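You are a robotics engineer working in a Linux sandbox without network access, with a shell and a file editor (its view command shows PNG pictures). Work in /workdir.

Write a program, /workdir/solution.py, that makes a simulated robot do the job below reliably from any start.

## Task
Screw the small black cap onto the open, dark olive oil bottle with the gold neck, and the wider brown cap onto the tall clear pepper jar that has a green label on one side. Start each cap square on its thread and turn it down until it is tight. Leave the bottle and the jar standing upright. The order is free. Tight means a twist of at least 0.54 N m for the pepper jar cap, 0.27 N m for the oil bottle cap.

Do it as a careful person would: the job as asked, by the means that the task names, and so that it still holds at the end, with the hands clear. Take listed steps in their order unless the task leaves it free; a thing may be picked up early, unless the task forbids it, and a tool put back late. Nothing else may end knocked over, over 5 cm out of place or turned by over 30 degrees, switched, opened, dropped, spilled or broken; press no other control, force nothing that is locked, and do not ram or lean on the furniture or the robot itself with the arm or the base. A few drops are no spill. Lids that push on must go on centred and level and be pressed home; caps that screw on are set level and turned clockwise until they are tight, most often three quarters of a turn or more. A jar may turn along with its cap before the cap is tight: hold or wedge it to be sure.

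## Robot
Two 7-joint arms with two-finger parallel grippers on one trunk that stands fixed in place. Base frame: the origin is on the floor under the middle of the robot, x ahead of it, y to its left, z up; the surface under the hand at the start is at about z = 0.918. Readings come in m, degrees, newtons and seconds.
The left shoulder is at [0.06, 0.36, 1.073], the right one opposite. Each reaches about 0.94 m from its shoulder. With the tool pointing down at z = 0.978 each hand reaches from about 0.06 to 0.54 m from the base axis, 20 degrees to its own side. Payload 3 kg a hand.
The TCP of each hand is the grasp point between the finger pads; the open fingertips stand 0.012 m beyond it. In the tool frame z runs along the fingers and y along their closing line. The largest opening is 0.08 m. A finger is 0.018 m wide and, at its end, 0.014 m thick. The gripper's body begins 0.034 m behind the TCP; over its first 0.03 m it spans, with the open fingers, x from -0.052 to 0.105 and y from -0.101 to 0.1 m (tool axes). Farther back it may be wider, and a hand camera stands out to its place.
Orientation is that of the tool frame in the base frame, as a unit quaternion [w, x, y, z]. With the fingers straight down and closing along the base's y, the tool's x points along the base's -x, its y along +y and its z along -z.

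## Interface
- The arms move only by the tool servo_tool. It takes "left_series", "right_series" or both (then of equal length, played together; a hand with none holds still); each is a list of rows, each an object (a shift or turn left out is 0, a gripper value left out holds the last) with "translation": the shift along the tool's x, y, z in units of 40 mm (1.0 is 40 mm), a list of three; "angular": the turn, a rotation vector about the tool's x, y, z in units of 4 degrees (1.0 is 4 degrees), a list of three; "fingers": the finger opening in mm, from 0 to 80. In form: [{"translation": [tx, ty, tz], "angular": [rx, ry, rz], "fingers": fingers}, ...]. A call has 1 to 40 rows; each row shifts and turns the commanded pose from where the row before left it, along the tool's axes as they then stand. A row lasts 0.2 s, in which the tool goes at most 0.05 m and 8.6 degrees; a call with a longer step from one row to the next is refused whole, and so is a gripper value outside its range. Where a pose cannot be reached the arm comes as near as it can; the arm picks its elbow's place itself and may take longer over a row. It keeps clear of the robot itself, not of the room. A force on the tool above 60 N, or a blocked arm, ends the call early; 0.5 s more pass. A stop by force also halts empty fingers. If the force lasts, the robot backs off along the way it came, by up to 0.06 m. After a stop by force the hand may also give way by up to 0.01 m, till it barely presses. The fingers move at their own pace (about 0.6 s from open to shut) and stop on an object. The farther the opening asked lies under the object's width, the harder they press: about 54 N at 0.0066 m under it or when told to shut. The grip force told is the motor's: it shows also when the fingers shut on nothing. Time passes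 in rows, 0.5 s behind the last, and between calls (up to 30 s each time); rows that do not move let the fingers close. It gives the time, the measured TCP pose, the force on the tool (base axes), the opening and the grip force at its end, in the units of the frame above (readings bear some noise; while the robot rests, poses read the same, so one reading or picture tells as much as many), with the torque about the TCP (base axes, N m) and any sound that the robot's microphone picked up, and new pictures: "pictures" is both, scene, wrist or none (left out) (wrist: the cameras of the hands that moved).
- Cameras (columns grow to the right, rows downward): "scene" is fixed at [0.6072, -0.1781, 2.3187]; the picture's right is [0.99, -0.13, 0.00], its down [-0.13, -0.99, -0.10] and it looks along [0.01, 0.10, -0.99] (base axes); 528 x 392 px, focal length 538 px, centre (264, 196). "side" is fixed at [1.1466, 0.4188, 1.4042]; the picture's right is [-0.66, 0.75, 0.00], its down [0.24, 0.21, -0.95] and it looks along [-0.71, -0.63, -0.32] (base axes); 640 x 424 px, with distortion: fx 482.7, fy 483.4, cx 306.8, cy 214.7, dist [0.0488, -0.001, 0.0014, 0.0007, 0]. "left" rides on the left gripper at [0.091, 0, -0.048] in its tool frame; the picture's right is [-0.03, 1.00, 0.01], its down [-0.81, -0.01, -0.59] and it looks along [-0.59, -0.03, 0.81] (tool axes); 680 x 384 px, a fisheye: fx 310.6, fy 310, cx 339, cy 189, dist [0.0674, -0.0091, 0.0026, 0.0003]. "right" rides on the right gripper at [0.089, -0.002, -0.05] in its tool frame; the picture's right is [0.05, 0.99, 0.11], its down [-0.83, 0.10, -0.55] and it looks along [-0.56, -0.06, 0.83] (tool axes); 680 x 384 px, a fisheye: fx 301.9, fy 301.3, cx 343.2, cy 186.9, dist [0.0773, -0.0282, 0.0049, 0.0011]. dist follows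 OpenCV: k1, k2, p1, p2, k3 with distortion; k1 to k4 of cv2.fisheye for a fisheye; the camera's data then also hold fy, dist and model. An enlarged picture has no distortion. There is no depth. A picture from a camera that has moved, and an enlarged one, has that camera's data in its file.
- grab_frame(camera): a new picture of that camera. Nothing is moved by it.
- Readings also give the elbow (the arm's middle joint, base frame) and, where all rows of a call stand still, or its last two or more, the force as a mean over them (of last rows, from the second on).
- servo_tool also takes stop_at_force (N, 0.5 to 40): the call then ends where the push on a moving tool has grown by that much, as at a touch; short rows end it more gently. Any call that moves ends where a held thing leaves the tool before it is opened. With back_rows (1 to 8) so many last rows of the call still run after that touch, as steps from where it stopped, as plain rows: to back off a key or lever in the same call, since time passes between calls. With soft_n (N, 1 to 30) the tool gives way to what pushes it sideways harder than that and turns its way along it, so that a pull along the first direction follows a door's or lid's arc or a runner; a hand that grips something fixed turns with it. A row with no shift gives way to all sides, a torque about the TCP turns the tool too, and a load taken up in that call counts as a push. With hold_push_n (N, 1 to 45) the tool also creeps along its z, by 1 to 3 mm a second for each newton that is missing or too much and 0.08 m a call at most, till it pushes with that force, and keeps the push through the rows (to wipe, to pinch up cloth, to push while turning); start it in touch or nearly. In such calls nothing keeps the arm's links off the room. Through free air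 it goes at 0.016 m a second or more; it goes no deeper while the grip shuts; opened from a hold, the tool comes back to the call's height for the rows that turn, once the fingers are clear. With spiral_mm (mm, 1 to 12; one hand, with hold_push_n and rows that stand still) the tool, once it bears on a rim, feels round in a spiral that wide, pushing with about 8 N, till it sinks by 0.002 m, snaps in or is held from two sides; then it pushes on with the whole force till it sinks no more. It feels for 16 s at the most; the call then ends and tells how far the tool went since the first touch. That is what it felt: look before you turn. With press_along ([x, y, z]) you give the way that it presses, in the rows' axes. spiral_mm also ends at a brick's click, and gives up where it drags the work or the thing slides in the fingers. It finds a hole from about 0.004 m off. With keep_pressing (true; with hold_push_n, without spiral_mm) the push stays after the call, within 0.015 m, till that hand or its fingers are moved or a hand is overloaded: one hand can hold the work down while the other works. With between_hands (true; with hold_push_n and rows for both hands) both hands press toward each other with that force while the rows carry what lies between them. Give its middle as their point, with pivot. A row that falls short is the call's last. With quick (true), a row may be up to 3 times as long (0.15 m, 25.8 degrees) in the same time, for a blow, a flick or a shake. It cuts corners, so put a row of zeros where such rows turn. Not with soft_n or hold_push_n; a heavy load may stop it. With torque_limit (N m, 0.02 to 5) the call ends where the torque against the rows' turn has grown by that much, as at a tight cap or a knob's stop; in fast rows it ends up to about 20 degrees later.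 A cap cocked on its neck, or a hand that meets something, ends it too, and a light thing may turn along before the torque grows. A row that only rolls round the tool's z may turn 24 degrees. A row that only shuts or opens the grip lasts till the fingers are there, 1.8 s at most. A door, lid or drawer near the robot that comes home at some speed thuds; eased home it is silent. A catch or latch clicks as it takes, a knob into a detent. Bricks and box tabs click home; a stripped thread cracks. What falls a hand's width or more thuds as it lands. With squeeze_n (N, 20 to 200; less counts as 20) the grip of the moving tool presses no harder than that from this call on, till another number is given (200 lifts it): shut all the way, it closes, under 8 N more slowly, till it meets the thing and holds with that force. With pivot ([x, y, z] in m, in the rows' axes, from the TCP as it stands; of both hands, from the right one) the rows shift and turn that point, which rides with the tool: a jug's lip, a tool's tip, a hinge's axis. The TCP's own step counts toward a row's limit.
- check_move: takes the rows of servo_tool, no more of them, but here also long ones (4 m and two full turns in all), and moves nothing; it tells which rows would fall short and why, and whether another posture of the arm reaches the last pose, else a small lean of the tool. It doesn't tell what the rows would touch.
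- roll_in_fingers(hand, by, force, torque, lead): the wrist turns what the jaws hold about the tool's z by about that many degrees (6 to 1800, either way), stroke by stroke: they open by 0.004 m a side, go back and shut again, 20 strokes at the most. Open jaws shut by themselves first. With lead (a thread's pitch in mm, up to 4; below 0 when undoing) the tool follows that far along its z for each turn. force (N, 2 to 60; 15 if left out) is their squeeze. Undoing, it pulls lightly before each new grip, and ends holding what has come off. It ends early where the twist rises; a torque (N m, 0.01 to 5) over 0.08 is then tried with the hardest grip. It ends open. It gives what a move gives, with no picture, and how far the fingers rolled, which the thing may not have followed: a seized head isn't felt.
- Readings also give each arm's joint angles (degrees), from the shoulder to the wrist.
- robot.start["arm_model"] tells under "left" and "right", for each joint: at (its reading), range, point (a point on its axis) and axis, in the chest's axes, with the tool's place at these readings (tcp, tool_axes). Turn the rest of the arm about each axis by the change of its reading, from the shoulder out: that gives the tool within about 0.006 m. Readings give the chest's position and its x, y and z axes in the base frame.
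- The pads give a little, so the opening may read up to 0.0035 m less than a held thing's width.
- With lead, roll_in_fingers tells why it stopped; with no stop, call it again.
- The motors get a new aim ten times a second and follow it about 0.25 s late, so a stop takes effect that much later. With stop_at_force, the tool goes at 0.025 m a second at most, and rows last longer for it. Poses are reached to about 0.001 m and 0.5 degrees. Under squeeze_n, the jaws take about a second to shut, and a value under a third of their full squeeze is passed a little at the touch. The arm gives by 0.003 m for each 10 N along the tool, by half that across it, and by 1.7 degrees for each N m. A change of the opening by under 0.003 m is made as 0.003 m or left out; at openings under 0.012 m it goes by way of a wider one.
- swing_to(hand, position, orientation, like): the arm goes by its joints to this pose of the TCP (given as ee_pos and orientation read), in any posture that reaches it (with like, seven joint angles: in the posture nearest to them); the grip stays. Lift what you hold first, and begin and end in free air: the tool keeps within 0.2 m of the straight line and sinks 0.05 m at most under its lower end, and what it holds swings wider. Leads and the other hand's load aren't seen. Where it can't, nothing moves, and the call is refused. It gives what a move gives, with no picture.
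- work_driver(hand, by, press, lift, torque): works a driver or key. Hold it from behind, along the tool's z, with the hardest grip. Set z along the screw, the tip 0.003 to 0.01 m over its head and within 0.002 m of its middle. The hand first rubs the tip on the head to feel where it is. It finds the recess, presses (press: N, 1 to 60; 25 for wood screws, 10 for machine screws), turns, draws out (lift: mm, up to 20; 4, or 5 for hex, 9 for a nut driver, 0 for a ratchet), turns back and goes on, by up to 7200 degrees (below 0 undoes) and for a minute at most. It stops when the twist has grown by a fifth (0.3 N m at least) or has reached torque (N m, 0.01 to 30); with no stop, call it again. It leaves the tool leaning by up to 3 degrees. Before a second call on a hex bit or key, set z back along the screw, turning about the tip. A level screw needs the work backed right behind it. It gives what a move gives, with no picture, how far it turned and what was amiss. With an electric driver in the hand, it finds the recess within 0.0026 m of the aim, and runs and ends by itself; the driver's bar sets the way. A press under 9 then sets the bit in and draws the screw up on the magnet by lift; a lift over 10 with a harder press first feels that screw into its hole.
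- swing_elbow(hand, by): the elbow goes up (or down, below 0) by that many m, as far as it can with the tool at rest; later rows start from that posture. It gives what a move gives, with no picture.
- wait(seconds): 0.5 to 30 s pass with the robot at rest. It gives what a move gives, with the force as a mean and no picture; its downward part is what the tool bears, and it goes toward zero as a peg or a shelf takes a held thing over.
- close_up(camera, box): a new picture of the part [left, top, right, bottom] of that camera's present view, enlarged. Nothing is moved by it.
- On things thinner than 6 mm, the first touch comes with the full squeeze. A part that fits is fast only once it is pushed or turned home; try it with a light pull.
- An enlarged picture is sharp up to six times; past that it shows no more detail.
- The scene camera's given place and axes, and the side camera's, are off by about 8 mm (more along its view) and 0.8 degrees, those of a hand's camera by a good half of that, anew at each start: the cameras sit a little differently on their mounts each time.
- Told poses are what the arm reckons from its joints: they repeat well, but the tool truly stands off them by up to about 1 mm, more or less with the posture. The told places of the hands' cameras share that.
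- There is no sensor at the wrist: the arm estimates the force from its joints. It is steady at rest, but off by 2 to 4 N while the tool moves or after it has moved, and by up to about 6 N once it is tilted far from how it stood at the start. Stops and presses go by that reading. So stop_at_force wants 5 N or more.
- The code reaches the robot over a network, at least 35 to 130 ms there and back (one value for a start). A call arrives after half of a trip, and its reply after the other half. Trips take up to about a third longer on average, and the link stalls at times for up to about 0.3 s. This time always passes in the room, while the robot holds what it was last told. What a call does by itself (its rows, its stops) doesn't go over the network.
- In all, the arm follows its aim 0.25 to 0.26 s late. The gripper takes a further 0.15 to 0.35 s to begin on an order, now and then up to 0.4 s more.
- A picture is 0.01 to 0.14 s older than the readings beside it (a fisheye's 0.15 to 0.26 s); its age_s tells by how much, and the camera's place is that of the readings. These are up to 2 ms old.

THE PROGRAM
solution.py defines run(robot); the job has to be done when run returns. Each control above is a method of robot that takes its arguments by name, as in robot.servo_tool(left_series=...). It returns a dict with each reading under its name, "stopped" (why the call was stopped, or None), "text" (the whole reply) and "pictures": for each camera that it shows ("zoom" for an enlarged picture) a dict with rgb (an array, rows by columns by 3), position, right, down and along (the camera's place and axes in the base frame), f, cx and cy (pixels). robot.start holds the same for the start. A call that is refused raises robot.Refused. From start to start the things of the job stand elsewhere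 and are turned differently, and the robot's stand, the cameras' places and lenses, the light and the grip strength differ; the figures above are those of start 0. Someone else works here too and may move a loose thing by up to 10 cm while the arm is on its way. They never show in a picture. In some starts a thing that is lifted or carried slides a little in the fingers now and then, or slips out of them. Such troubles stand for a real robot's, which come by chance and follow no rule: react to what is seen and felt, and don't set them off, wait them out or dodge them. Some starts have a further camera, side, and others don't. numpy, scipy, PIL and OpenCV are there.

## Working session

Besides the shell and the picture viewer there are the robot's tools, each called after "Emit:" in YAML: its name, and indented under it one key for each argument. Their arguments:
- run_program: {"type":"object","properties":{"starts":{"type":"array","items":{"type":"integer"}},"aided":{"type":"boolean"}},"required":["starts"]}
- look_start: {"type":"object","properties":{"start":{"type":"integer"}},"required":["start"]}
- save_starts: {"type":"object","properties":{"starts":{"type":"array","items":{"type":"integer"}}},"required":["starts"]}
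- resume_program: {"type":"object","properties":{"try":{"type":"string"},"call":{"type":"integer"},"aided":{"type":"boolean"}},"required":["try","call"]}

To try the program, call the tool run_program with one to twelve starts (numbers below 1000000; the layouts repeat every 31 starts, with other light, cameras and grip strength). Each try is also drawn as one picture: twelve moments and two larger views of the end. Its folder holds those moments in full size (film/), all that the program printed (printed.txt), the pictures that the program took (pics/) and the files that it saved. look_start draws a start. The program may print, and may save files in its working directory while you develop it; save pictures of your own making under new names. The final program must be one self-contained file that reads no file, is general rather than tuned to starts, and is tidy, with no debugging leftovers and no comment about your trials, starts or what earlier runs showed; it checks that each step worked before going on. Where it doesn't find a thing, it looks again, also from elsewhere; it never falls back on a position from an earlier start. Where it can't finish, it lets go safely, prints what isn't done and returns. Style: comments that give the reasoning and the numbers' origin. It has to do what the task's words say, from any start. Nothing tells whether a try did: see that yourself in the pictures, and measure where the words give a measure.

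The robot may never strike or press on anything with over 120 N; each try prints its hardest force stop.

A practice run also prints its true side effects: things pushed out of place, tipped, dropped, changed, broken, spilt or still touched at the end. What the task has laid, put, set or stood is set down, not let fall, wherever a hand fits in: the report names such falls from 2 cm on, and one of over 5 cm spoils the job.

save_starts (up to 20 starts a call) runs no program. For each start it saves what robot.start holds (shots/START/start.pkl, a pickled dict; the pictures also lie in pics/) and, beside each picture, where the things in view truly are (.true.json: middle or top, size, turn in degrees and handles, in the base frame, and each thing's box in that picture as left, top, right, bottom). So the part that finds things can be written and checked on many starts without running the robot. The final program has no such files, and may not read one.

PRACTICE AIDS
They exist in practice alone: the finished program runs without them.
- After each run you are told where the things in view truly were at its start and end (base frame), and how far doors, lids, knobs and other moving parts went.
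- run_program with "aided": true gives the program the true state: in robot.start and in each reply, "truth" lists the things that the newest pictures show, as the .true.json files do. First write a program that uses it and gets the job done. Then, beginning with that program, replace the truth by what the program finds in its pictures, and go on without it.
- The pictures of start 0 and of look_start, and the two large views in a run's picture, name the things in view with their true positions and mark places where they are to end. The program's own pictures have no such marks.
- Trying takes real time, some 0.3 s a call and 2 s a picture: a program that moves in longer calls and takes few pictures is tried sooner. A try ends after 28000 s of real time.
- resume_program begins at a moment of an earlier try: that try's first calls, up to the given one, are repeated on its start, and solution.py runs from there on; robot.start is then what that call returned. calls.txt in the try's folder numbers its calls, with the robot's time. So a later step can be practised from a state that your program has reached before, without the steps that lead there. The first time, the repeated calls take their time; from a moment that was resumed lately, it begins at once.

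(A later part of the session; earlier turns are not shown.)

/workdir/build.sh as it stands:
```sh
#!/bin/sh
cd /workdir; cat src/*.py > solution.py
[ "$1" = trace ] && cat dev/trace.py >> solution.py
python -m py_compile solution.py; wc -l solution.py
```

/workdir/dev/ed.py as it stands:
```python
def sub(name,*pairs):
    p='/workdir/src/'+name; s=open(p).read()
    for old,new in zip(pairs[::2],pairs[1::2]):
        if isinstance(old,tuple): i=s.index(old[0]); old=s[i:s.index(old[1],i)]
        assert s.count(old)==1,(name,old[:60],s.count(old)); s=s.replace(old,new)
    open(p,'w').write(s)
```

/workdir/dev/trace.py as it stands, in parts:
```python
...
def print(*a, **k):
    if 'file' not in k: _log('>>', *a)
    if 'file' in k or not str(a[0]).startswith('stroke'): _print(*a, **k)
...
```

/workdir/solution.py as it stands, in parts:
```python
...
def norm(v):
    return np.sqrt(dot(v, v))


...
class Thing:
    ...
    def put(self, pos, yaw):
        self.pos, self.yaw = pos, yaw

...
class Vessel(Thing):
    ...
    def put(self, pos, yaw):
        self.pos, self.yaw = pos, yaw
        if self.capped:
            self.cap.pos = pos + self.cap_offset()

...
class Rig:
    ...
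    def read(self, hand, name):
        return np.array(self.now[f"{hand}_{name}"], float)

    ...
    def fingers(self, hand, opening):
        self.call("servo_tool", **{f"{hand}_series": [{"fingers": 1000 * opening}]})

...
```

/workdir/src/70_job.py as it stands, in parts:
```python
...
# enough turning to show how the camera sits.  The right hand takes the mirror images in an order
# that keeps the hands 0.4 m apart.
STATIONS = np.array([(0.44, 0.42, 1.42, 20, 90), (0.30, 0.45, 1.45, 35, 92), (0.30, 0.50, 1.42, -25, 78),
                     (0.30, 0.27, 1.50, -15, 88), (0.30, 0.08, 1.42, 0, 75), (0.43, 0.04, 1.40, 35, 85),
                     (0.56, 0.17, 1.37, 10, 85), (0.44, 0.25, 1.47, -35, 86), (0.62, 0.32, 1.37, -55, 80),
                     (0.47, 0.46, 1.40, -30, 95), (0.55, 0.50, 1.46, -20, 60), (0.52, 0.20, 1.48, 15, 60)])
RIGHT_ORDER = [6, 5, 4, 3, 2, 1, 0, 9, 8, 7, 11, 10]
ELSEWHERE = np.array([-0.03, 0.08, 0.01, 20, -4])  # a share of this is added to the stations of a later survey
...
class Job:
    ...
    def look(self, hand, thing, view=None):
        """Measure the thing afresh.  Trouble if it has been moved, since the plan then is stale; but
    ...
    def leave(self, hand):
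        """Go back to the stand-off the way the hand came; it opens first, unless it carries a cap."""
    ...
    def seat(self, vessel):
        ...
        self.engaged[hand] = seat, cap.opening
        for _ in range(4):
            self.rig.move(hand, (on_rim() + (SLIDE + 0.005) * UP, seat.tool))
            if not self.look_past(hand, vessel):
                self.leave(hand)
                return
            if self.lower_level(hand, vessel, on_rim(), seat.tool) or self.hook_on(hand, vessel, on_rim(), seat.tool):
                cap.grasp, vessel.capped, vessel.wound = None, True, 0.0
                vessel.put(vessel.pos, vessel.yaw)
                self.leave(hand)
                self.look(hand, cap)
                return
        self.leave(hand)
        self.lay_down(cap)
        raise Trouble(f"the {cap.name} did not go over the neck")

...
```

```bash
cd /workdir && cat src/50_plan.py; cat dev/trace.py
```

```text
# ---------------------------------------------------------------------------------------------
# Planning.  A cost of 0 is a move with room to spare, about 5 one that barely goes.
# ---------------------------------------------------------------------------------------------

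STAND_OFF = 0.08  # from here the whole thing is in the camera's view and the fingers are clear of it
CAP_RISE = 0.028  # caps come and go straight down and up: 18 mm of thread, and 10 mm of air
REST = np.array([-10.0, -38, 0, 102, 0, 104, -10])  # hand high and drawn back, on its own side
RESTING = {hand: body(hand, REST) for hand in HANDS}
JOINT_WEIGHT = np.array([1, 1, 0.8, 0.8, 0.4, 0.4, 0.2])  # about how far each joint moves the hand
LIFTS = SLIDE + np.array([0.005, 0.03, 0.055, 0.13])  # over nothing, caps, a board, food


class Options:
    """Ways for one arm to do a step, as columns of equal length."""

    def __init__(self, **columns):
        vars(self).update(columns)

    def __len__(self):
        return len(self.cost)

    def __getitem__(self, rows):
        return Options(**{name: column[rows] for name, column in vars(self).items()})

    def best(self, count, per_pose=1):
        """The cheapest that are possible; only a few for each pose, so that they differ."""
        order = np.lexsort((self.cost, self.pose))
        rank = np.arange(len(order)) - np.searchsorted(self.pose[order], self.pose[order])
        kept = self[order[(rank < per_pose) & np.isfinite(self.cost[order])]]
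        return kept[np.argsort(kept.cost)[:count]]


def pinch(share):
    """The cost of having only that share of a comfortable margin; under a seventh it is no go."""
    return np.where(share > 1 / 7, 1 / np.clip(share, 1 / 7, 1) - 1, np.inf)


def apart(one, other):
    """The least gap between two bodies of spheres; the first may be a batch."""
    gaps = cdist(one[0].reshape(-1, 3), other[0]) - other[1]
    return (gaps.min(1).reshape(one[0].shape[:-1]) - one[1]).min(-1)


def cheapest(entries):
    return min(entries, key=lambda entry: entry[0], default=(np.inf, None))


class Planner:
    def __init__(self, room):
        self.room = room

    def leeway(self, hand, q, gap, but=()):
        """The least clearance, as a share of 25 mm for the hand and of 50 mm for the arm.  The other
        arm is taken to be at rest; if its name is in `but`, only its shoulder counts."""
        centres, radii = body(hand, q, gap)
        finger, of_hand = np.arange(len(radii)) < FINGER_SPHERES, FINGER_SPHERES + len(HAND_SPHERES)
        # Fingers have to come down to the caps and reach round things; they do it by feel.
        gaps = np.min([self.room.distance(centres, but, trim=0.01 * finger),
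                       centres[..., 2] - self.room.counter + 0.005 + 0.02 * finger,
                       norm(centres[..., :2] - MAST) - 0.015], 0) - radii
        other = [part[[-2, -1] if OTHER[hand] in but else OUTER_SPHERES] for part in RESTING[OTHER[hand]]]
        upper_arm = norm(centres[..., :of_hand, None, :] - centres[..., None, [-4, -3], :]).min(-1) - 0.07
        stand = centres[..., :of_hand, 0] - 0.14  # the arms' feet reach this far forward
        own = np.minimum(upper_arm, stand) - radii[:of_hand]
        return np.min([np.minimum(gaps[..., :of_hand], own).min(-1) / 0.025, apart((centres, radii), other) / 0.04,
                       gaps[..., of_hand:-2].min(-1) / 0.05], 0)  # the last two, the shoulder, stay put

    def trace(self, hand, q, poses, gap, but):
        """Postures along a straight-line move through the poses, and the worst cost up to each."""
        path, costs = [], []
        for tcp, tool in poses:
            before, (q, miss) = q, follow(hand, q, tcp, tool)
            cost = pinch(self.leeway(hand, q, gap, but)) + pinch(slack(q) / 20)
            smooth = (miss < 0.001) & (abs(q - before).max(-1) < 35)  # more: it is near a singularity
            path.append(q)
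            costs.append(np.where(smooth, cost, np.inf))
        return np.stack(path, 1), np.maximum.accumulate(np.stack(costs, 1), 1)

    def grasps(self, hand, things, grips, yaws, pitches, gap, rise=0.0, but=()):
        """Ways to close on things[0], each with the posture at its stand-off (entry)."""
        grip, yaw, pitch, flip = (a.ravel() for a in np.meshgrid(range(len(grips)), yaws, pitches, (1, -1)))
        height, short, width = things[0].size * np.array(grips)[grip].T
        tool = tool_axes(yaw, pitch, flip)
        offset = height[:, None] * UP - short[:, None] * heading(yaw)
        spheres = (things[0].pos + offset)[:, None] + HAND_SPHERES[:, :3] @ np.swapaxes(tool, 1, 2)
        fits = np.all([(thing.distance(spheres) > HAND_SPHERES[:, 3]).all(1) for thing in things], 0)
        fits &= (self.room.distance(spheres, things) > HAND_SPHERES[:, 3]).all(1)
        found = Options(hand=np.full(len(yaw), hand), pose=np.arange(len(yaw)), yaw=yaw, pitch=pitch, flip=flip,
                        tool=tool, offset=offset, width=width, rise=np.full(len(yaw), rise),
                        away=rise * UP - (STAND_OFF - rise) * tool[..., 2])[fits]
        index, q = postures(hand, things[0].pos + found.offset, found.tool)
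        found = found[index]
        crossing = np.maximum(links(hand, q)[2] @ (0, MIRROR[hand][1], 0) + 0.1, 0)  # of the wrist
        found.q, found.cost = q, 2 * crossing + norm((q - REST) * JOINT_WEIGHT) / 250
        found.cost = found.cost + pinch(self.leeway(hand, q, gap, [*things, *but])) + pinch(slack(q) / 20)
        found = found.best(500, per_pose=4)
        tcp = things[0].pos + found.offset
        path, costs = self.trace(hand, found.q, [(tcp + share * found.away, found.tool) for share in (0.4, 1)],
                                 gap, [*things, *but])
        found.entry, found.cost = path[:, -1], found.cost + costs[:, -1] / 2
        return found.best(500, per_pose=4)

    def cap_grasps(self, hand, things, but=()):
        """The fingertips (12 mm beyond the TCP, 9 mm to each side) stay 2.5 mm above the cap's lower
        edge.  Leaning grasps reach farther but hold less of the cap."""
        cap = things[0]
        found = self.grasps(hand, things, [(0.016, 0, 2 * cap.radius / cap.size)], np.arange(0, 360, 15.0),
                            (90, 80, 70, 60, 50), cap.opening, CAP_RISE, but)
        found.offset[:, 2] = abs(found.tool[:, 2]) @ (0.009, 0, 0.012) + 0.0025
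        found.cost = found.cost + (90 - found.pitch) / 30
        return found

    def vessel_grasps(self, hand, vessel, grips, pitches):
        yaws = vessel.yaw + np.arange(0, 360, 90) if vessel.square else np.arange(0, 360, 15.0)
        return self.grasps(hand, vessel.parts(), grips, yaws, pitches, 0.08)

    def capping(self, vessel):
        """Cost, and the pick and the seat; they lean alike, so that the cap stays level."""
        pairs = []
        for hand in HANDS:
            picks = self.cap_grasps(hand, [vessel.cap])
            with vessel.imagined(vessel.pos, vessel.yaw, capped=True):
                seats = self.cap_grasps(hand, [vessel.cap, vessel])
            total = np.where((picks.pitch * picks.flip)[:, None] == seats.pitch * seats.flip,
                             picks.cost[:, None] + seats.cost, np.inf)
            if total.size:
                pick, seat = np.unravel_index(total.argmin(), total.shape)
                pairs.append((total.min(), (picks[pick], seats[seat])))
        return cheapest(pairs)

    def placing(self, things):
        """Cost and the pose in which the hand that has the cap things[0] brings it, level, to its pos."""
        held = things[0].grasp
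        found = self.cap_grasps(held.hand, things)
        return cheapest((grasp.cost, grasp) for grasp in found[found.pitch * found.flip == held.pitch * held.flip])

    def laying(self, cap):
        """Move the held cap's pos to the nearest free spot that it can be laid at; gives the pose."""
        room = self.room
        free = np.minimum(room.bare, room.distance(room.cells, [cap]) - 0.04) > cap.radius + 0.02
        rating = np.where(free, norm(room.cells - cap.pos), np.inf)
        while rating.min() < 0.5:
            cap.pos = room.cells.reshape(-1, 3)[rating.argmin()]
            cost, grasp = self.placing([cap])
            if cost < 4:
                return grasp
            rating[norm(room.cells - cap.pos) < 0.06] = np.inf
        raise Trouble(f"no room to lay the {cap.name} down")

    def strokes(self, hand, vessel):
        """Grasps on the seated cap, each with the stroke (in steps of 20 degrees) that pays best."""
        things = [vessel.cap, vessel]
        found = self.cap_grasps(hand, things, [OTHER[hand]]).best(300, per_pose=2)
        turns = np.arange(20.0, 121, 20)
        poses = [(vessel.cap.pos + found.offset, tool_axes(found.yaw - turn, found.pitch, found.flip))
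                 for turn in turns]
        found.path, costs = self.trace(hand, found.q, poses, vessel.cap.opening, things + [OTHER[hand]])
        costs = costs + 60 / turns
        found.stroke, found.cost = turns[costs.argmin(1)], found.cost + costs.min(1)
        return found.best(60)

    def tightening(self, vessel):
        """Cost, and the hold and the strokes that go together without the arms meeting."""
        pairs = []
        for hand in HANDS:
            holds = self.vessel_grasps(hand, vessel, vessel.body_grips, (5, 15, 25)).best(30)
            turns = self.strokes(OTHER[hand], vessel) if len(holds) else []
            if not len(turns):
                continue
            swept = body(OTHER[hand], np.hstack([turns.entry[:, None], turns.q[:, None], turns.path]),
                         vessel.cap.opening)
            used = np.arange(-1, turns.path.shape[1] + 1) * 20 <= turns.stroke[:, None]
            for hold in holds:
                if hold.cost + turns.cost[0] < cheapest(pairs)[0]:
                    gaps = np.where(used, apart(swept, body(hand, hold.q)), 1).min(1)
                    total = hold.cost + turns.cost + pinch(gaps / 0.03)
                    pairs.append((total.min(), (hold, turns[total.argmin()])))
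        return cheapest(pairs)

    def work(self, vessel, to_beat=np.inf):
        """The cost of what is left to do on the vessel where it stands."""
        cost = 0 if vessel.capped else self.capping(vessel)[0]
        with vessel.imagined(vessel.pos, vessel.yaw, capped=True):
            return cost if vessel.tight or cost >= to_beat else cost + self.tightening(vessel)[0]

    def lifts(self, vessel):
        """Grasps to carry the vessel by; hung from its neck it keeps itself upright."""
        found = {hand: self.vessel_grasps(hand, vessel, vessel.lifting_grips(), (90, 75, 60, 45, 30, 15, 5))
                 for hand in HANDS}
        for grasps in found.values():
            grasps.cost = grasps.cost + 2 * (grasps.offset[:, 2] < 0.16)
        return {hand: grasps.best(200, per_pose=3) for hand, grasps in found.items() if len(grasps)}

    def carrying(self, vessel, lifts, way, lift, yaws):
        """Cost, and the grasp that takes the vessel along the way and leaves it at one of those
        yaws; with none given, it turns about as the arm does."""
        best = []
        for hand, found in lifts.items():
            swing = np.diff(bearing(way[[0, -1]] - SHOULDER * MIRROR[hand]))
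            turns = wrap(np.subtract(yaws, vessel.yaw) if yaws else swing + (0, -40, 40))
            found = found[np.tile(np.arange(len(found)), len(turns))]
            found.turn = np.repeat(turns, len(found) // len(turns))
            poses = carried(found, way, lift)
            end, tool = poses[-1][0] - lift * UP, poses[-1][1]
            poses += [(end - back * tool[..., 2], tool) for back in (0, 0.4 * STAND_OFF, STAND_OFF)]
            path, costs = self.trace(hand, found.q, poses, 0.08, vessel.parts())
            found.exit, total = path[:, -1], found.cost / 2 + costs[:, -1] + abs(found.turn) / 200
            best.append((total.min(), found[total.argmin()]))
        return cheapest(best)

    def moving(self, vessel, wish, to_beat=np.inf):
        """Cost (with the work there) and the carry to one of the free cells that `wish` rates lowest."""
        room, lifts, best, work = self.room, self.lifts(vessel), (to_beat, None), {}
        free = np.minimum(room.bare + 0.01, room.distance(room.cells, vessel.parts())) > vessel.radius + 0.02
        for lift in LIFTS if lifts else ():
            toll, way = room.ways(vessel, lift)
            rating = np.where(free & (toll < 1000), wish + toll, np.inf)
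            for _ in range(20):
                cell = np.unravel_index(rating.argmin(), rating.shape)
                place = room.cells[cell]
                fixed = 4 + 30 * lift + toll[cell] / 2  # 4 for the risk of any carrying, there and back
                if rating[cell] == np.inf or fixed + 2 > best[0]:
                    break
                rating[norm(room.cells - place) < 0.045] = np.inf
                for turn in (0, -30, 30) if vessel.square else (0,):
                    if (cell, turn) not in work:
                        with vessel.imagined(place, vessel.yaw + turn, vessel.capped):
                            work[cell, turn] = self.work(vessel, best[0] - fixed - 1)
                    if fixed + work[cell, turn] < best[0]:
                        yaws = [vessel.yaw + turn] if vessel.square else None
                        cost, grasp = self.carrying(vessel, lifts, way(place), lift, yaws)
                        best = cheapest([best, (fixed + work[cell, turn] + cost, (grasp, way(place), lift))])
                if best[0] < fixed + 4:  # no other spot could be much better
                    return best
        return best

    def fetching(self, vessel):
        """Cost of finishing the vessel, and the carry to a better spot (None: it can stay)."""
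        here = self.work(vessel)
        if here < 7:
            return here, None
        # One hand has to point down there (0.72 m at most), the other sideways (0.9 m); the palms
        # need 0.15 m all round, and so does the hand that fetches the cap.
        cells = self.room.cells
        near, far = np.sort([norm((cells - SHOULDER * MIRROR[hand])[..., :2]) for hand in HANDS], 0)
        lacks = [near - 0.66, far - 0.8, 0.45 - cells[..., 0], 0.13 - norm(cells - vessel.cap.pos),
                 0.19 - self.room.distance(cells + 0.17 * UP, vessel.parts())]
        return self.moving(vessel, 20 * np.maximum(lacks, 0).sum(0), here)

    def parking(self, vessel, other):
        """Cost and the carry that takes a finished vessel well out of the other one's way."""
        cells = self.room.cells
        lacks = [0.35 - norm(cells - place) for place in (other.pos, other.cap.pos)]
        return self.moving(vessel, 20 * np.maximum(lacks, 0).sum(0))

    def returning(self, vessel):
        """Cost and the carry home.  That is the tight end, so the carry is planned from there and
        turned round.  Where room is short there, it takes some of the 5 cm and 30 degrees allowed."""
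        (home, yaw), now, now_yaw, best = vessel.home, vessel.pos, vessel.yaw, []
        for off, turn in ((0.015, 0), (0.03, 0), (0.03, -15), (0.03, 15)):
            places = home + off * np.vstack([(0, 0, 0), unit(now - home), heading(np.arange(0, 360, 30.0))])
            gaps = self.room.distance(places + 0.015 * UP, vessel.parts(), trim=0.01) - vessel.radius
            for number in dict.fromkeys((np.minimum(gaps, 0.04).argmax(), 0, 1)):
                if gaps[number] < 0.003 or cheapest(best)[0] < 3 + 200 * (off - 0.015):
                    continue
                with vessel.imagined(places[number], yaw + turn, vessel.capped):
                    lifts = self.lifts(vessel)
                    for lift in LIFTS:
                        toll, way = self.room.ways(vessel, lift, now)
                        fixed = 30 * lift + toll[self.room.cell(now)] / 2
                        if fixed < min(500, cheapest(best)[0]):
                            cost, grasp = self.carrying(vessel, lifts, way(now), lift, [now_yaw])
                            best.append((fixed + cost, (grasp, way(now)[::-1], lift)))
        cost, carry = cheapest(best)
        if cost < np.inf:
            grasp = carry[0]
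            grasp.yaw, grasp.turn, grasp.entry = grasp.yaw + grasp.turn, -grasp.turn, grasp.exit
            grasp.offset, grasp.away = (turned(v, UP, -grasp.turn) for v in (grasp.offset, grasp.away))
            grasp.tool = tool_axes(grasp.yaw, grasp.pitch, grasp.flip)
        return cost, carry

    def route(self, hand, start, goal, gap, other, held):
        """Postures between which the arm can swing straight (in its joints) from start to goal:
        the cheapest chain through random postures, with steps checked only when they are wanted."""
        def margin(q):
            shares = [self.leeway(hand, q, gap, held + [OTHER[hand]]), apart(body(hand, q, gap), other) / 0.03]
            shares += [(self.room.distance(tool_pose(hand, q)[0], held) - cap.radius) / 0.025 for cap in held]
            return np.min(shares, 0)

        def cost(q):
            share = margin(q) + excuse * np.maximum(1 - norm((q - start) * JOINT_WEIGHT) / 15, 0)
            return pinch(share) + np.maximum(2 - share, 0)

        excuse = max(0.3 - margin(start[None])[0], 0)  # the arm may leave a place that is too tight
        random = np.random.default_rng(0)
        for spread in (15, 35, 25):
            mix = random.dirichlet((0.5, 0.5, 0.5), 1500) @ np.array([start, goal, REST])
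            nodes = np.clip(mix + random.normal(0, spread, mix.shape) * random.random((1500, 1)), LOW + 8, HIGH - 8)
            nodes = np.vstack([start, goal, nodes[cost(nodes) < 1][:150]])
            length = cdist(nodes * JOINT_WEIGHT, nodes * JOINT_WEIGHT)
            tolls = np.full(length.shape, np.nan)
            for guess in 1.6 * 1.01 ** np.arange(500):  # for unchecked steps; it grows, so the search ends
                total, before = dijkstra(10 + length * np.where(np.isnan(tolls), guess, tolls), indices=0,
                                         return_predecessors=True)
                if total[1] == np.inf:
                    break
                chain = [1]
                while chain[0]:
                    chain.insert(0, before[chain[0]])
                fresh = [(a, b) for a, b in zip(chain, chain[1:]) if np.isnan(tolls[a, b])]
                if not fresh:
                    return nodes[chain]
                for a, b in fresh:
                    between = np.linspace(nodes[a], nodes[b], 4 + int(length[a, b] / 1.2))[1:-1]
                    tolls[a, b] = tolls[b, a] = 1 + 3 * cost(between).mean()
        raise Trouble(f"no clear way for the {hand} arm")


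def carried(grasp, way, lift):
    """Poses of a hand that raises what it grasps and takes it along the way, turning it evenly."""
    count = max(len(way), 2 + int(np.max(abs(grasp.turn)) / 12))
    poses = []
    for share in np.linspace(0, 1, count):
        place = interp1d(np.linspace(0, 1, len(way)), way, axis=0)(share) + lift * UP
        poses.append((place + turned(grasp.offset, UP, share * grasp.turn),
                      tool_axes(grasp.yaw + share * grasp.turn, grasp.pitch, grasp.flip)))
    return poses




# ======================= DEV ONLY =======================
import pickle, time, traceback, os
np.set_printoptions(precision=4, suppress=True, linewidth=200)
_LOG = open('log.txt', 'w'); _T0 = time.time(); _TRUTH = {}; _N = [0]; _FITS = []; _RIG = []
_NAMES = {'oil bottle': 'olive oil bottle', 'pepper jar': 'pepper jar', 'black cap': 'oil bottle cap', 'brown cap': 'pepper jar cap'}
def _log(*a): print('%4.0f' % (time.time() - _T0), *a, file=_LOG, flush=True)
_call = Rig.call
def _call2(self, control, **a):
    _RIG[:] = [self]
    r = _call(self, control, **a); _N[0] += 1
    if control == 'grab_frame' or a.get('pictures'):
        _TRUTH.clear()
        for t in self.now.get('truth', []): _TRUTH[t['name']] = t
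    if control in ('servo_tool', 'swing_to'):
        h = a.get('hand') or ('left' if 'left_series' in a else 'right'); o = OTHER[h]
        extra = [l for l in self.now['text'].split('\n') if not l.startswith(('left', 'right', 't:', 'chest'))]
        _log('  #%d t%.0f' % (_N[0], self.now['t']), control[:5], h[0], len(a.get(h + '_series', [])), {k: round(v, 2) for k, v in a.items() if k in ('stop_at_force', 'torque_limit')} or '',
             self.read(h, 'ee_pos'), 'yaw %.1f' % bearing(self.pose(h)[1][:, 1]), 'F', self.now[h + '_ft_force'], 'Tz', self.now[h + '_torque'][2], 'oF', self.now[o + '_ft_force'], 'oTz', self.now[o + '_torque'][2],
             'gap', self.now[h + '_finger_gap'], self.now[h + '_gripper_force'],
             'dq %.0f' % abs(self.read(h, 'joint angles') - a['like']).max() if 'like' in a else '', self.read(h, 'joint angles').round().tolist() if r and 'blocked' in r else '', r or '', ' '.join(extra)[:200])
    return r
Rig.call = _call2
_vinit = View.__init__
def _vinit2(self, picture, *a): _vinit(self, picture, *a); self.picture = picture
View.__init__ = _vinit2
def _pack(v): return dict(picture={k: x for k, x in v.picture.items() if k != 'rgb'}, hand=v.hand, pose=v.hand_pose, png=cv2.imencode('.png', np.dstack([v.rgb, np.uint8(v.free * 255 + .5)]))[1])
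_cal = calibrate
def calibrate(views):
    m = _cal(views); _log('mounts', m)
    pickle.dump(dict(views=[_pack(v) for v in views], mounts=m), open('survey%d.pkl' % _N[0], 'wb'))
    return m
_fit = Thing.fit; _depth = [0]
def _err(self, r):
    t = _TRUTH.get(_NAMES.get(self.name))
    return '' if not t else 'ERR %s yaw %.1f tilt %s' % (((r[0] - np.r_[t['centre'][:2], t['foot_top_z'][0]]) * 1000).round(1), wrap(r[1] - t['yaw']), t['tilt'])
def _fit2(self, views, pos, yaw, *a, **k):
    r = _fit(self, views, pos, yaw, *a, **k)
    if not _depth[0]:
        _log('fit', self.name, len(views), r[0], 'moved', ((r[0] - pos) * 1000).round(1), 'yaw %.1f share %.2f' % r[1:3], _err(self, r))
        if len(views) < 5:
            _FITS.append(dict(name=self.name, view=_pack(views[-1]), mount=_RIG[0].mounts[views[-1].hand], pos=pos, yaw=yaw, out=r, truth=dict(_TRUTH), n=_N[0], pose=_RIG[0].pose(views[-1].hand), gap=_RIG[0].read(views[-1].hand, 'finger_gap')))
    return r
Thing.fit = _fit2
_locate = Thing.locate
def _locate2(self, *a, **k):
    _depth[0] += 1; r = _locate(self, *a, **k); _depth[0] -= 1
    _log('locate', self.name, r[0], 'yaw %.1f share %.2f' % r[1:3], _err(self, r)); return r
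Thing.locate = _locate2
_risen = Thing.risen
def _risen2(self, view, pos, rises):
    _depth[0] += 1; r = _risen(self, view, pos, rises); sh = self.fit([view], r, self.yaw, .0003)[2]; _depth[0] -= 1
    _log('fit risen', self.name, r, 'moved', ((r - pos) * 1000).round(1), 'share %.2f' % sh, _err(self, (r, self.yaw)))
    _FITS.append(dict(name=self.name, view=_pack(view), mount=_RIG[0].mounts[view.hand], pos=pos, yaw=self.yaw, out=(r, self.yaw, sh), truth=dict(_TRUTH), n=_N[0], pose=_RIG[0].pose(view.hand), gap=_RIG[0].read(view.hand, 'finger_gap')))
    return r
Thing.risen = _risen2
def _g(o): return '[%s y%.0f p%.0f f%d h%.3f c%.1f %s]' % (o.hand[0], wrap(o.yaw), o.pitch, o.flip, o.offset[2], o.cost, getattr(o, 'stroke', '')) if isinstance(o, Options) else getattr(o, 'name', o if np.ndim(o) == 0 else o[-1])
def _wrap(name):
    f = getattr(Job, name)
    def g(self, *a, **k):
        _log('==', name.upper(), *[_g(x) for x in a]); r = f(self, *a, **k)
        if name == 'survey': pickle.dump((self.planner.room.heights, self.planner.room.bare, self.planner.room.counter, [(t.pos, t.yaw) for t in self.planner.room.things]), open('room%d.pkl' % _N[0], 'wb'))
        return r
    setattr(Job, name, g)
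for _n in ('survey', 'take', 'carry', 'seat', 'tighten', 'make_room', 'withdraw', 'lay_down'): _wrap(_n)
_tinit = Trouble.__init__
def _tinit2(self, *a): _tinit(self, *a); _log('!! TROUBLE', *a)
Trouble.__init__ = _tinit2
_print = print
def print(*a, **k):
    if 'file' not in k: _log('>>', *a)
    if 'file' in k or not str(a[0]).startswith('stroke'): _print(*a, **k)
_run = run
def run(robot):
    try: _run(robot)
    except Exception: print(traceback.format_exc()[-900:])
    pickle.dump(_FITS, open('fits.pkl', 'wb')); print('calls', _N[0], 'real %.0f' % (time.time() - _T0))
```

```bash
cd /workdir && export OMP_NUM_THREADS=1 OPENBLAS_NUM_THREADS=1 && python - <<'E'
exec(open('dev/ed.py').read())
sub('70_job.py', """                vessel.put(vessel.pos, vessel.yaw)
                self.leave(hand)
                self.look(hand, cap)
""", """                vessel.put(vessel.pos, vessel.yaw)
                self.rig.fingers(hand, 2 * cap.radius + 0.004)  # loose fingers guide it while it settles level
                self.leave(hand)
                self.look(hand, cap)
""")
E
./build.sh; python - <<'E'
from solution import *
for e in (0,.3,1):
    st=STATIONS+e*ELSEWHERE; L=st[:,:3]; R=(st[RIGHT_ORDER]*(1,-1,1,-1,1))[:,:3]
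    d=min(norm((L[i]+(L[i+1]-L[i])*t)-(R[i]+(R[i+1]-R[i])*t)) for i in range(11) for t in np.linspace(0,1,11))
    print(e,d)
E
awk 'length>120' solution.py | wc -l; python -m pyflakes solution.py 2>&1 | head; python - <<'E'
import re,ast
s=open('/workdir/solution.py').read()
t=ast.parse(s)
names=set()
for n in ast.walk(t):
    if isinstance(n,(ast.FunctionDef,ast.ClassDef)): names.add(n.name)
    if isinstance(n,ast.Name) and isinstance(n.ctx,ast.Store): names.add(n.id)
    if isinstance(n,ast.Attribute) and isinstance(n.ctx,ast.Store): names.add(n.attr)
    if isinstance(n,(ast.Import,ast.ImportFrom)):
        for a in n.names: names.add(a.asname or a.name)
print([n for n in sorted(names) if len(re.findall(r'\b'+n+r'\b',s))<2])
E
```

```text
1709 solution.py
0 0.5094114250780012
0.3 0.5557373480341231
1 0.6647555941848102
0
python3.13: No module named pyflakes
['__getitem__', '__len__']
```

```bash
cd /workdir && sed -i 's/keeps the hands 0.4 m apart/keeps the hands 0.5 m apart/' src/70_job.py && ./build.sh && grep -n "truth\|pickle\|open(" solution.py
```

```text
1709 solution.py
```

Emit:
run_program:
  starts: [101,146,207,288,352,419,533,670]

```text
start 101: the program ran to its end; ended at 574 s after 285 calls; force stops 0; side effects: none; picture: runs/040_start101/film.png
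truly, at the start (base frame, m): olive oil bottle middle [0.692, 0.547, 1.031], turned -20.0 degrees; pepper jar middle [0.808, 0.311, 1.008], turned 36.0 degrees; squash end middle [0.499, 0.45, 0.96], turned 50.0 degrees; squash half middle [0.495, 0.344, 0.983], turned 60.0 degrees; squash half middle [0.36, 0.312, 0.986], turned 54.0 degrees; squash end middle [0.562, 0.431, 0.959], turned 12.0 degrees; ice cream scoop middle [0.399, 0.188, 0.965], turned 37.0 degrees; glass lid middle [0.445, -0.212, 1.013], turned -166.0 degrees
truly, at the end (base frame, m): olive oil bottle middle [0.677, 0.557, 1.031], turned -20.0 degrees; pepper jar middle [0.81, 0.31, 1.008], turned 35.0 degrees; oil bottle cap middle [0.677, 0.557, 1.146], turned -130.0 degrees
truly, parts that move: salt jar lid turns from 0 (shut) to 125 (open) degrees: -0 at the start, -0 to -0 on the way, -0 at the end; salt jar clasp turns from 0 (shut) to 100 (open) degrees: 0 at the start, 0 to 0 on the way, 0 at the end; pan cupboard second drawer slides from 0 (shut) to 380 (open) mm: 0 at the start, 0 to 0 on the way, 0 at the end
The black cap is tight on the oil bottle: 0.47 N m after 272 degrees.
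The brown cap is tight on the pepper jar: 0.90 N m after 273 degrees.

start 146: the program ran to its end; ended at 619 s after 284 calls; force stops 0; side effects: none; picture: runs/040_start146/film.png
truly, at the start (base frame, m): olive oil bottle middle [0.676, 0.406, 1.032], turned -161.0 degrees; pepper jar middle [0.708, 0.293, 1.009], turned 75.0 degrees; ice cream scoop middle [0.419, 0.091, 0.966], turned 37.0 degrees; squash end middle [0.515, 0.354, 0.962], turned 51.0 degrees; squash end middle [0.579, 0.336, 0.961], turned 13.0 degrees; squash half middle [0.378, 0.215, 0.991], turned 55.0 degrees; squash half middle [0.513, 0.248, 0.985], turned 61.0 degrees; vinegar bottle cap middle [0.872, 0.432, 1.172], turned 23.0 degrees; glass lid middle [0.434, -0.304, 1.022], turned 175.0 degrees
truly, at the end (base frame, m): olive oil bottle middle [0.679, 0.39, 1.032], turned -169.0 degrees; pepper jar middle [0.709, 0.292, 1.009], turned 73.0 degrees; oil bottle cap middle [0.679, 0.39, 1.148], turned 109.0 degrees; glass lid middle [0.434, -0.304, 1.022], turned 175.0 degrees
truly, parts that move: salt jar lid turns from 0 (shut) to 125 (open) degrees: -0 at the start, -0 to -0 on the way, -0 at the end; salt jar clasp turns from 0 (shut) to 100 (open) degrees: 0 at the start, 0 to 0 on the way, 0 at the end
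Looking again, since the pepper jar is not where it should be.
The brown cap is tight on the pepper jar: 0.97 N m after 273 degrees.
Looking again, since the black cap is not where it should be.
The black cap is tight on the oil bottle: 0.76 N m after 278 degrees.

start 207: the program ran to its end; ended at 640 s after 324 calls; force stops 0; side effects: none; picture: runs/040_start207/film.png
truly, at the start (base frame, m): olive oil bottle middle [0.908, 0.072, 1.037], turned -18.0 degrees; pepper jar middle [0.733, 0.243, 1.014], turned 134.0 degrees; squash end middle [0.551, 0.288, 0.966], turned 43.0 degrees; vinegar bottle cap middle [0.915, 0.318, 1.176], turned 15.0 degrees; squash end middle [0.612, 0.262, 0.966], turned 5.0 degrees; squash half middle [0.534, 0.184, 0.989], turned 53.0 degrees; ice cream scoop middle [0.42, 0.04, 0.971], turned 30.0 degrees
truly, at the end (base frame, m): olive oil bottle middle [0.909, 0.074, 1.037], turned -25.0 degrees; pepper jar middle [0.72, 0.236, 1.014], turned 133.0 degrees; glass lid middle [0.4, -0.349, 1.03], turned -164.0 degrees
truly, parts that move: salt jar lid turns from 0 (shut) to 125 (open) degrees: -0 at the start, -0 to -0 on the way, -0 at the end; salt jar clasp turns from 0 (shut) to 100 (open) degrees: 0 at the start, 0 to 0 on the way, 0 at the end
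Looking again, since the black cap is not where it should be.
The black cap is tight on the oil bottle: 0.46 N m after 278 degrees.
The brown cap is tight on the pepper jar: 0.90 N m after 273 degrees.

start 288: the program ran to its end; ended at 356 s after 209 calls; force stops 0; side effects: none; picture: runs/040_start288/film.png
truly, at the start (base frame, m): olive oil bottle middle [0.494, -0.048, 1.036], turned 112.0 degrees; pepper jar middle [0.575, -0.154, 1.013], turned 46.0 degrees; vinegar bottle cap middle [0.514, -0.312, 1.176], turned -164.0 degrees; paper bag middle [0.525, -0.308, 1.048]; vinegar bottle middle [0.513, -0.312, 1.049], turned -164.0 degrees; paper towel roll middle [0.473, -0.54, 1.089], turned 180.0 degrees; squash end middle [0.816, -0.256, 0.965], turned -174.0 degrees; paper towel stand middle [0.473, -0.539, 1.097], turned -150.0 degrees; squash end middle [0.878, -0.281, 0.966], turned -136.0 degrees
truly, at the end (base frame, m): olive oil bottle middle [0.496, -0.046, 1.036], turned 111.0 degrees; pepper jar middle [0.576, -0.154, 1.013], turned 45.0 degrees; vinegar bottle cap middle [0.514, -0.312, 1.176], turned -164.0 degrees; paper towel roll middle [0.473, -0.54, 1.089], turned 180.0 degrees; paper bag middle [0.525, -0.308, 1.048]; vinegar bottle middle [0.513, -0.312, 1.049], turned -164.0 degrees
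truly, parts that move: salt jar clasp turns from 0 (shut) to 100 (open) degrees: 0 at the start, 0 to 0 on the way, 0 at the end; salt jar lid turns from 0 (shut) to 125 (open) degrees: -0 at the start, -0 to -0 on the way, -0 at the end
The black cap is tight on the oil bottle: 0.60 N m after 273 degrees.
The brown cap is tight on the pepper jar: 0.88 N m after 273 degrees.

start 352: the program ran to its end; ended at 692 s after 340 calls; force stops 1, the hardest at 60 N; side effects: none; picture: runs/040_start352/film.png
truly, at the start (base frame, m): olive oil bottle middle [0.585, -0.133, 1.042], turned -47.0 degrees; pepper jar middle [0.672, -0.027, 1.019], turned 13.0 degrees; vinegar bottle cap middle [0.72, -0.203, 1.181], turned -161.0 degrees; paper towel roll middle [0.696, -0.437, 1.09], turned -101.0 degrees; paper bag middle [0.732, -0.197, 1.053]; vinegar bottle middle [0.72, -0.202, 1.054], turned -161.0 degrees
truly, at the end (base frame, m): olive oil bottle middle [0.587, -0.134, 1.042], turned -48.0 degrees; pepper jar middle [0.661, -0.04, 1.019], turned 10.0 degrees; oil bottle cap middle [0.587, -0.134, 1.157], turned -13.0 degrees
truly, parts that move: salt jar clasp turns from 0 (shut) to 100 (open) degrees: 0 at the start, 0 to 0 on the way, 0 at the end; salt jar lid turns from 0 (shut) to 125 (open) degrees: -0 at the start, -0 to -0 on the way, -0 at the end
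The black cap is tight on the oil bottle: 0.65 N m after 271 degrees.
Looking again, since the brown cap does not get tight.
The brown cap is tight on the pepper jar: 0.86 N m after 829 degrees.

start 419: the program ran to its end; ended at 378 s after 214 calls; force stops 0; side effects: none; picture: runs/040_start419/film.png
truly, at the start (base frame, m): olive oil bottle middle [0.412, -0.103, 1.028], turned -120.0 degrees; pepper jar middle [0.541, -0.017, 1.005], turned 36.0 degrees; vinegar bottle cap middle [0.53, -0.213, 1.168], turned -154.0 degrees; paper bag middle [0.541, -0.205, 1.039]; vinegar bottle middle [0.53, -0.212, 1.041], turned -154.0 degrees; paper towel roll middle [0.472, -0.451, 1.08], turned -109.0 degrees; paper towel stand middle [0.472, -0.45, 1.073], turned -79.0 degrees
truly, at the end (base frame, m): olive oil bottle middle [0.412, -0.104, 1.028], turned -120.0 degrees; pepper jar middle [0.54, -0.018, 1.005], turned 35.0 degrees; vinegar bottle cap middle [0.531, -0.212, 1.167], turned -154.0 degrees; paper towel roll middle [0.472, -0.451, 1.08], turned -109.0 degrees; oil bottle cap middle [0.412, -0.104, 1.144], turned -9.0 degrees
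truly, parts that move: salt jar clasp turns from 0 (shut) to 100 (open) degrees: 0 at the start, 0 to 0 on the way, 0 at the end; salt jar lid turns from 0 (shut) to 125 (open) degrees: -0 at the start, -0 to -0 on the way, -0 at the end; food cupboard right door turns from 0 (shut) to 105 (open) degrees: 0 at the start, 0 to 0 on the way, 0 at the end
The black cap is tight on the oil bottle: 0.59 N m after 271 degrees.
The brown cap is tight on the pepper jar: 0.99 N m after 271 degrees.

start 533: the program ran to its end; ended at 458 s after 231 calls; force stops 0; side effects: none; picture: runs/040_start533/film.png
truly, at the start (base frame, m): olive oil bottle middle [0.471, -0.044, 1.039], turned -28.0 degrees; pepper jar middle [0.593, -0.141, 1.016], turned -112.0 degrees; vinegar bottle cap middle [0.522, -0.276, 1.179], turned -157.0 degrees; paper bag middle [0.533, -0.27, 1.05]; vinegar bottle middle [0.522, -0.276, 1.052], turned -157.0 degrees; paper towel roll middle [0.496, -0.489, 1.092], turned -158.0 degrees; oil bottle cap middle [0.59, 0.087, 0.927], turned -67.0 degrees; pepper jar cap middle [0.633, 0.011, 0.93], turned -132.0 degrees
truly, at the end (base frame, m): olive oil bottle middle [0.474, -0.042, 1.039], turned -29.0 degrees; pepper jar middle [0.594, -0.14, 1.016], turned -112.0 degrees; vinegar bottle cap middle [0.522, -0.276, 1.179], turned -157.0 degrees; paper towel roll middle [0.496, -0.489, 1.092], turned -158.0 degrees; paper bag middle [0.533, -0.27, 1.05]
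truly, parts that move: salt jar lid turns from 0 (shut) to 125 (open) degrees: -0 at the start, -0 to -0 on the way, -0 at the end; salt jar clasp turns from 0 (shut) to 100 (open) degrees: 0 at the start, 0 to 0 on the way, 0 at the end
The black cap is tight on the oil bottle: 0.64 N m after 272 degrees.
Looking again, since the pepper jar is not where it should be.
The brown cap is tight on the pepper jar: 1.10 N m after 272 degrees.

start 670: the program ran to its end; ended at 467 s after 262 calls; force stops 0; side effects: none; picture: runs/040_start670/film.png
truly, at the start (base frame, m): olive oil bottle middle [0.583, 0.074, 1.031], turned 157.0 degrees; pepper jar middle [0.571, -0.105, 1.008], turned -128.0 degrees; vinegar bottle cap middle [0.557, -0.255, 1.17], turned -156.0 degrees; paper bag middle [0.568, -0.249, 1.042]; vinegar bottle middle [0.557, -0.255, 1.044], turned -156.0 degrees; paper towel roll middle [0.473, -0.495, 1.081], turned -61.0 degrees; salt jar clasp middle [0.582, 0.393, 0.995], turned to 0.0 degrees (shut 0.0, open 100.0); salt jar lid middle [0.621, 0.375, 0.99], turned to -0.0 degrees (shut 0.0, open 125.0)
truly, at the end (base frame, m): olive oil bottle middle [0.585, 0.075, 1.031], turned 154.0 degrees; pepper jar middle [0.562, -0.09, 1.008], turned -128.0 degrees; vinegar bottle cap middle [0.557, -0.255, 1.17], turned -156.0 degrees; paper towel roll middle [0.473, -0.495, 1.081], turned -61.0 degrees
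truly, parts that move: salt jar clasp turns from 0 (shut) to 100 (open) degrees: 0 at the start, 0 to 0 on the way, 0 at the end; salt jar lid turns from 0 (shut) to 125 (open) degrees: -0 at the start, -0 to -0 on the way, -0 at the end
The black cap is tight on the oil bottle: 0.58 N m after 275 degrees.
The brown cap is tight on the pepper jar: 0.87 N m after 273 degrees.
```

View /workdir/runs/040_start352/film.png

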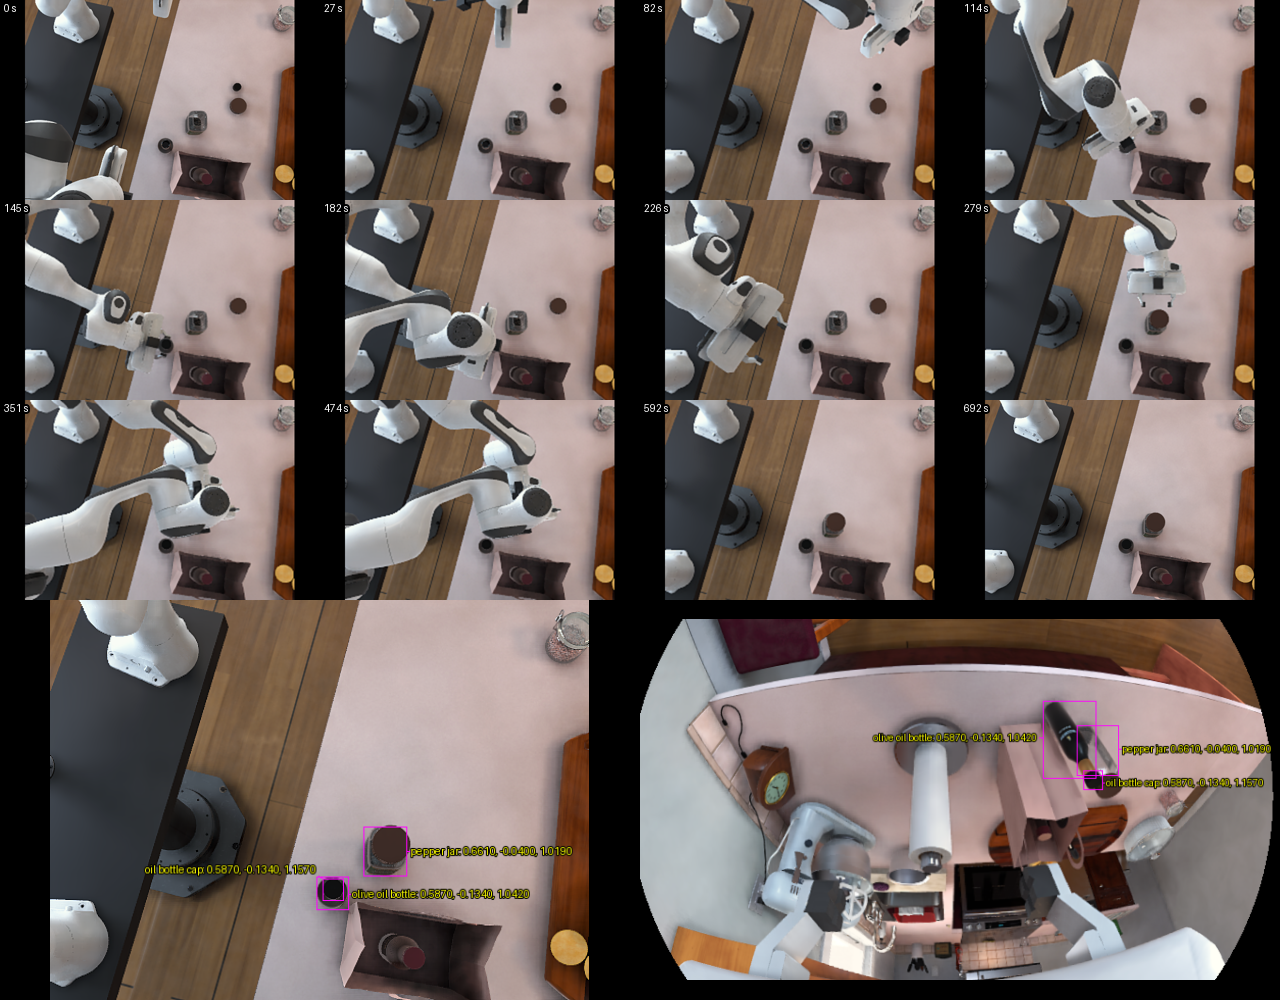

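```bash
cd /workdir/runs/040_start352 && ls . pics | head -150 | tr '\n' ' '; echo; cut -c1-170 calls.txt | sed -n 150,300p
```

```text
.: calls.txt film film.png pics printed.txt solution.py  pics: 000_left.json 000_left.png 000_right.json 000_right.png 000_scene.json 000_scene.png 000_side.json 000_side.png 005_left.json 005_left.png 005_right.json 005_right.png 007_left.json 007_left.png 007_right.json 007_right.png 008_left.json 008_left.png 008_right.json 008_right.png 010_left.json 010_left.png 010_right.json 010_right.png 011_left.json 011_left.png 011_right.json 011_right.png 013_left.json 013_left.png 013_right.json 013_right.png 014_left.json 014_left.png 014_right.json 014_right.png 016_left.json 016_left.png 016_right.json 016_right.png 017_left.json 017_left.png 017_right.json 017_right.png 019_left.json 019_left.png 019_right.json 019_right.png 020_left.json 020_left.png 020_right.json 020_right.png 022_left.json 022_left.png 022_right.json 022_right.png 032_left.json 032_left.png 036_left.json 036_left.png 045_left.json 045_left.png 048_left.json 048_left.png 056_left.json 056_left.png 069_left.json 069_left.png 079_left.json 079_left.png 082_left.json 082_left.png 090_right.json 090_right.png 094_right.json 094_right.png 134_right.json 134_right.png 145_left.json 145_left.png 148_left.json 148_left.png 157_left.json 157_left.png 161_left.json 161_left.png 171_left.json 171_left.png 178_left.json 178_left.png 182_left.json 182_left.png 190_right.json 190_right.png 194_right.json 194_right.png 299_left.json 299_left.png 299_right.json 299_right.png 300_left.json 300_left.png 300_right.json 300_right.png 301_left.json 301_left.png 301_right.json 301_right.png 302_left.json 302_left.png 302_right.json 302_right.png 303_left.json 303_left.png 303_right.json 303_right.png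 304_left.json 304_left.png 304_right.json 304_right.png 305_left.json 305_left.png 305_right.json 305_right.png 306_left.json 306_left.png 306_right.json 306_right.png 307_left.json 307_left.png 307_right.json 307_right.png 309_left.json 309_left.png 309_right.json 309_right.png 310_left.json 310_left.png 310_right.json 310_right.png 311_left.json 
150 275.8 s grab_frame
151 277.9 s servo_tool
152 279.0 s wait
153 279.1 s grab_frame
154 282.0 s servo_tool
155 283.8 s servo_tool
156 285.8 s servo_tool
157 287.3 s swing_to
158 288.8 s swing_to
159 291.1 s swing_to
160 292.2 s wait
161 292.3 s grab_frame
162 294.6 s servo_tool
163 295.7 s wait
164 295.9 s grab_frame
165 297.9 s servo_tool
166 299.7 s servo_tool
167 301.8 s servo_tool
168 303.0 s servo_tool
169 304.9 s servo_tool
170 306.6 s servo_tool
171 308.7 s servo_tool
172 309.7 s servo_tool
173 311.6 s servo_tool
174 313.3 s servo_tool
175 315.4 s servo_tool
176 316.4 s servo_tool
177 318.2 s servo_tool
178 320.0 s servo_tool
179 322.8 s servo_tool
180 324.8 s servo_tool
181 326.7 s servo_tool
182 328.4 s servo_tool
183 330.5 s servo_tool
184 331.7 s servo_tool
185 333.6 s servo_tool
186 335.3 s servo_tool
187 336.7 s servo_tool
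188 340.2 s servo_tool
189 341.4 s servo_tool
190 343.1 s servo_tool
191 344.9 s servo_tool
192 351.0 s servo_tool
193 353.1 s servo_tool
194 354.9 s servo_tool
195 356.7 s servo_tool
196 362.8 s servo_tool
197 364.9 s servo_tool
198 366.7 s servo_tool
199 368.6 s servo_tool
200 374.7 s servo_tool
201 376.8 s servo_tool
202 378.5 s servo_tool
203 380.2 s servo_tool
204 386.3 s servo_tool
205 388.8 s servo_tool
206 390.4 s servo_tool
207 392.4 s servo_tool
208 398.4 s servo_tool
209 400.5 s servo_tool
210 402.4 s servo_tool
211 404.1 s servo_tool
212 410.2 s servo_tool
213 412.4 s servo_tool
214 414.1 s servo_tool
215 415.9 s servo_tool
216 421.9 s servo_tool
217 424.0 s servo_tool
218 425.8 s servo_tool
219 427.5 s servo_tool
220 433.6 s servo_tool
221 436.0 s servo_tool
222 437.9 s servo_tool
223 439.6 s servo_tool
224 449.3 s servo_tool
225 451.3 s servo_tool
226 453.0 s servo_tool
227 454.9 s servo_tool
228 461.0 s servo_tool
229 463.1 s servo_tool
230 464.7 s servo_tool
231 466.4 s servo_tool
232 472.5 s servo_tool
233 474.4 s servo_tool
234 476.0 s servo_tool
235 477.8 s servo_tool
236 483.8 s servo_tool
237 485.7 s servo_tool
238 487.4 s servo_tool
239 489.1 s servo_tool
240 495.2 s servo_tool
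241 496.2 s servo_tool
242 497.9 s servo_tool
243 499.5 s servo_tool
244 501.5 s servo_tool
245 503.8 s servo_tool
246 505.3 s servo_tool
247 507.5 s servo_tool
248 509.5 s swing_to
249 511.6 s swing_to
250 513.9 s swing_to
251 516.0 s swing_to
252 518.6 s swing_to
253 520.4 s swing_to
254 522.2 s swing_to
255 523.5 s servo_tool
256 524.3 s servo_tool
257 525.5 s servo_tool
258 527.1 s servo_tool
259 530.5 s servo_tool
260 533.8 s servo_tool
261 537.1 s servo_tool
262 540.5 s servo_tool
263 543.9 s servo_tool
264 547.2 s servo_tool
265 550.7 s servo_tool
266 554.0 s servo_tool
267 557.2 s servo_tool
268 560.5 s servo_tool
269 563.8 s servo_tool
270 567.2 s servo_tool
271 591.6 s swing_to
272 592.9 s swing_to
273 593.7 s servo_tool
274 595.5 s swing_to
275 598.0 s swing_to
276 599.7 s swing_to
277 601.5 s swing_to
278 602.6 s wait
279 602.8 s grab_frame
280 604.0 s servo_tool
281 605.2 s wait
282 605.3 s grab_frame
283 608.2 s servo_tool
284 609.9 s servo_tool
285 610.8 s servo_tool
286 612.4 s swing_to
287 613.9 s swing_to
288 615.8 s swing_to
289 617.5 s swing_to
290 619.0 s swing_to
291 620.1 s wait
292 620.2 s grab_frame
293 621.9 s servo_tool
294 623.0 s wait
295 623.2 s grab_frame
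296 625.2 s servo_tool
297 627.8 s servo_tool
298 631.2 s servo_tool
299 633.4 s servo_tool
300 634.6 s servo_tool
```

```bash
cd /workdir && cp solution.py /tmp/final_v1.py && ./build.sh trace
```

```text
1787 solution.py
```

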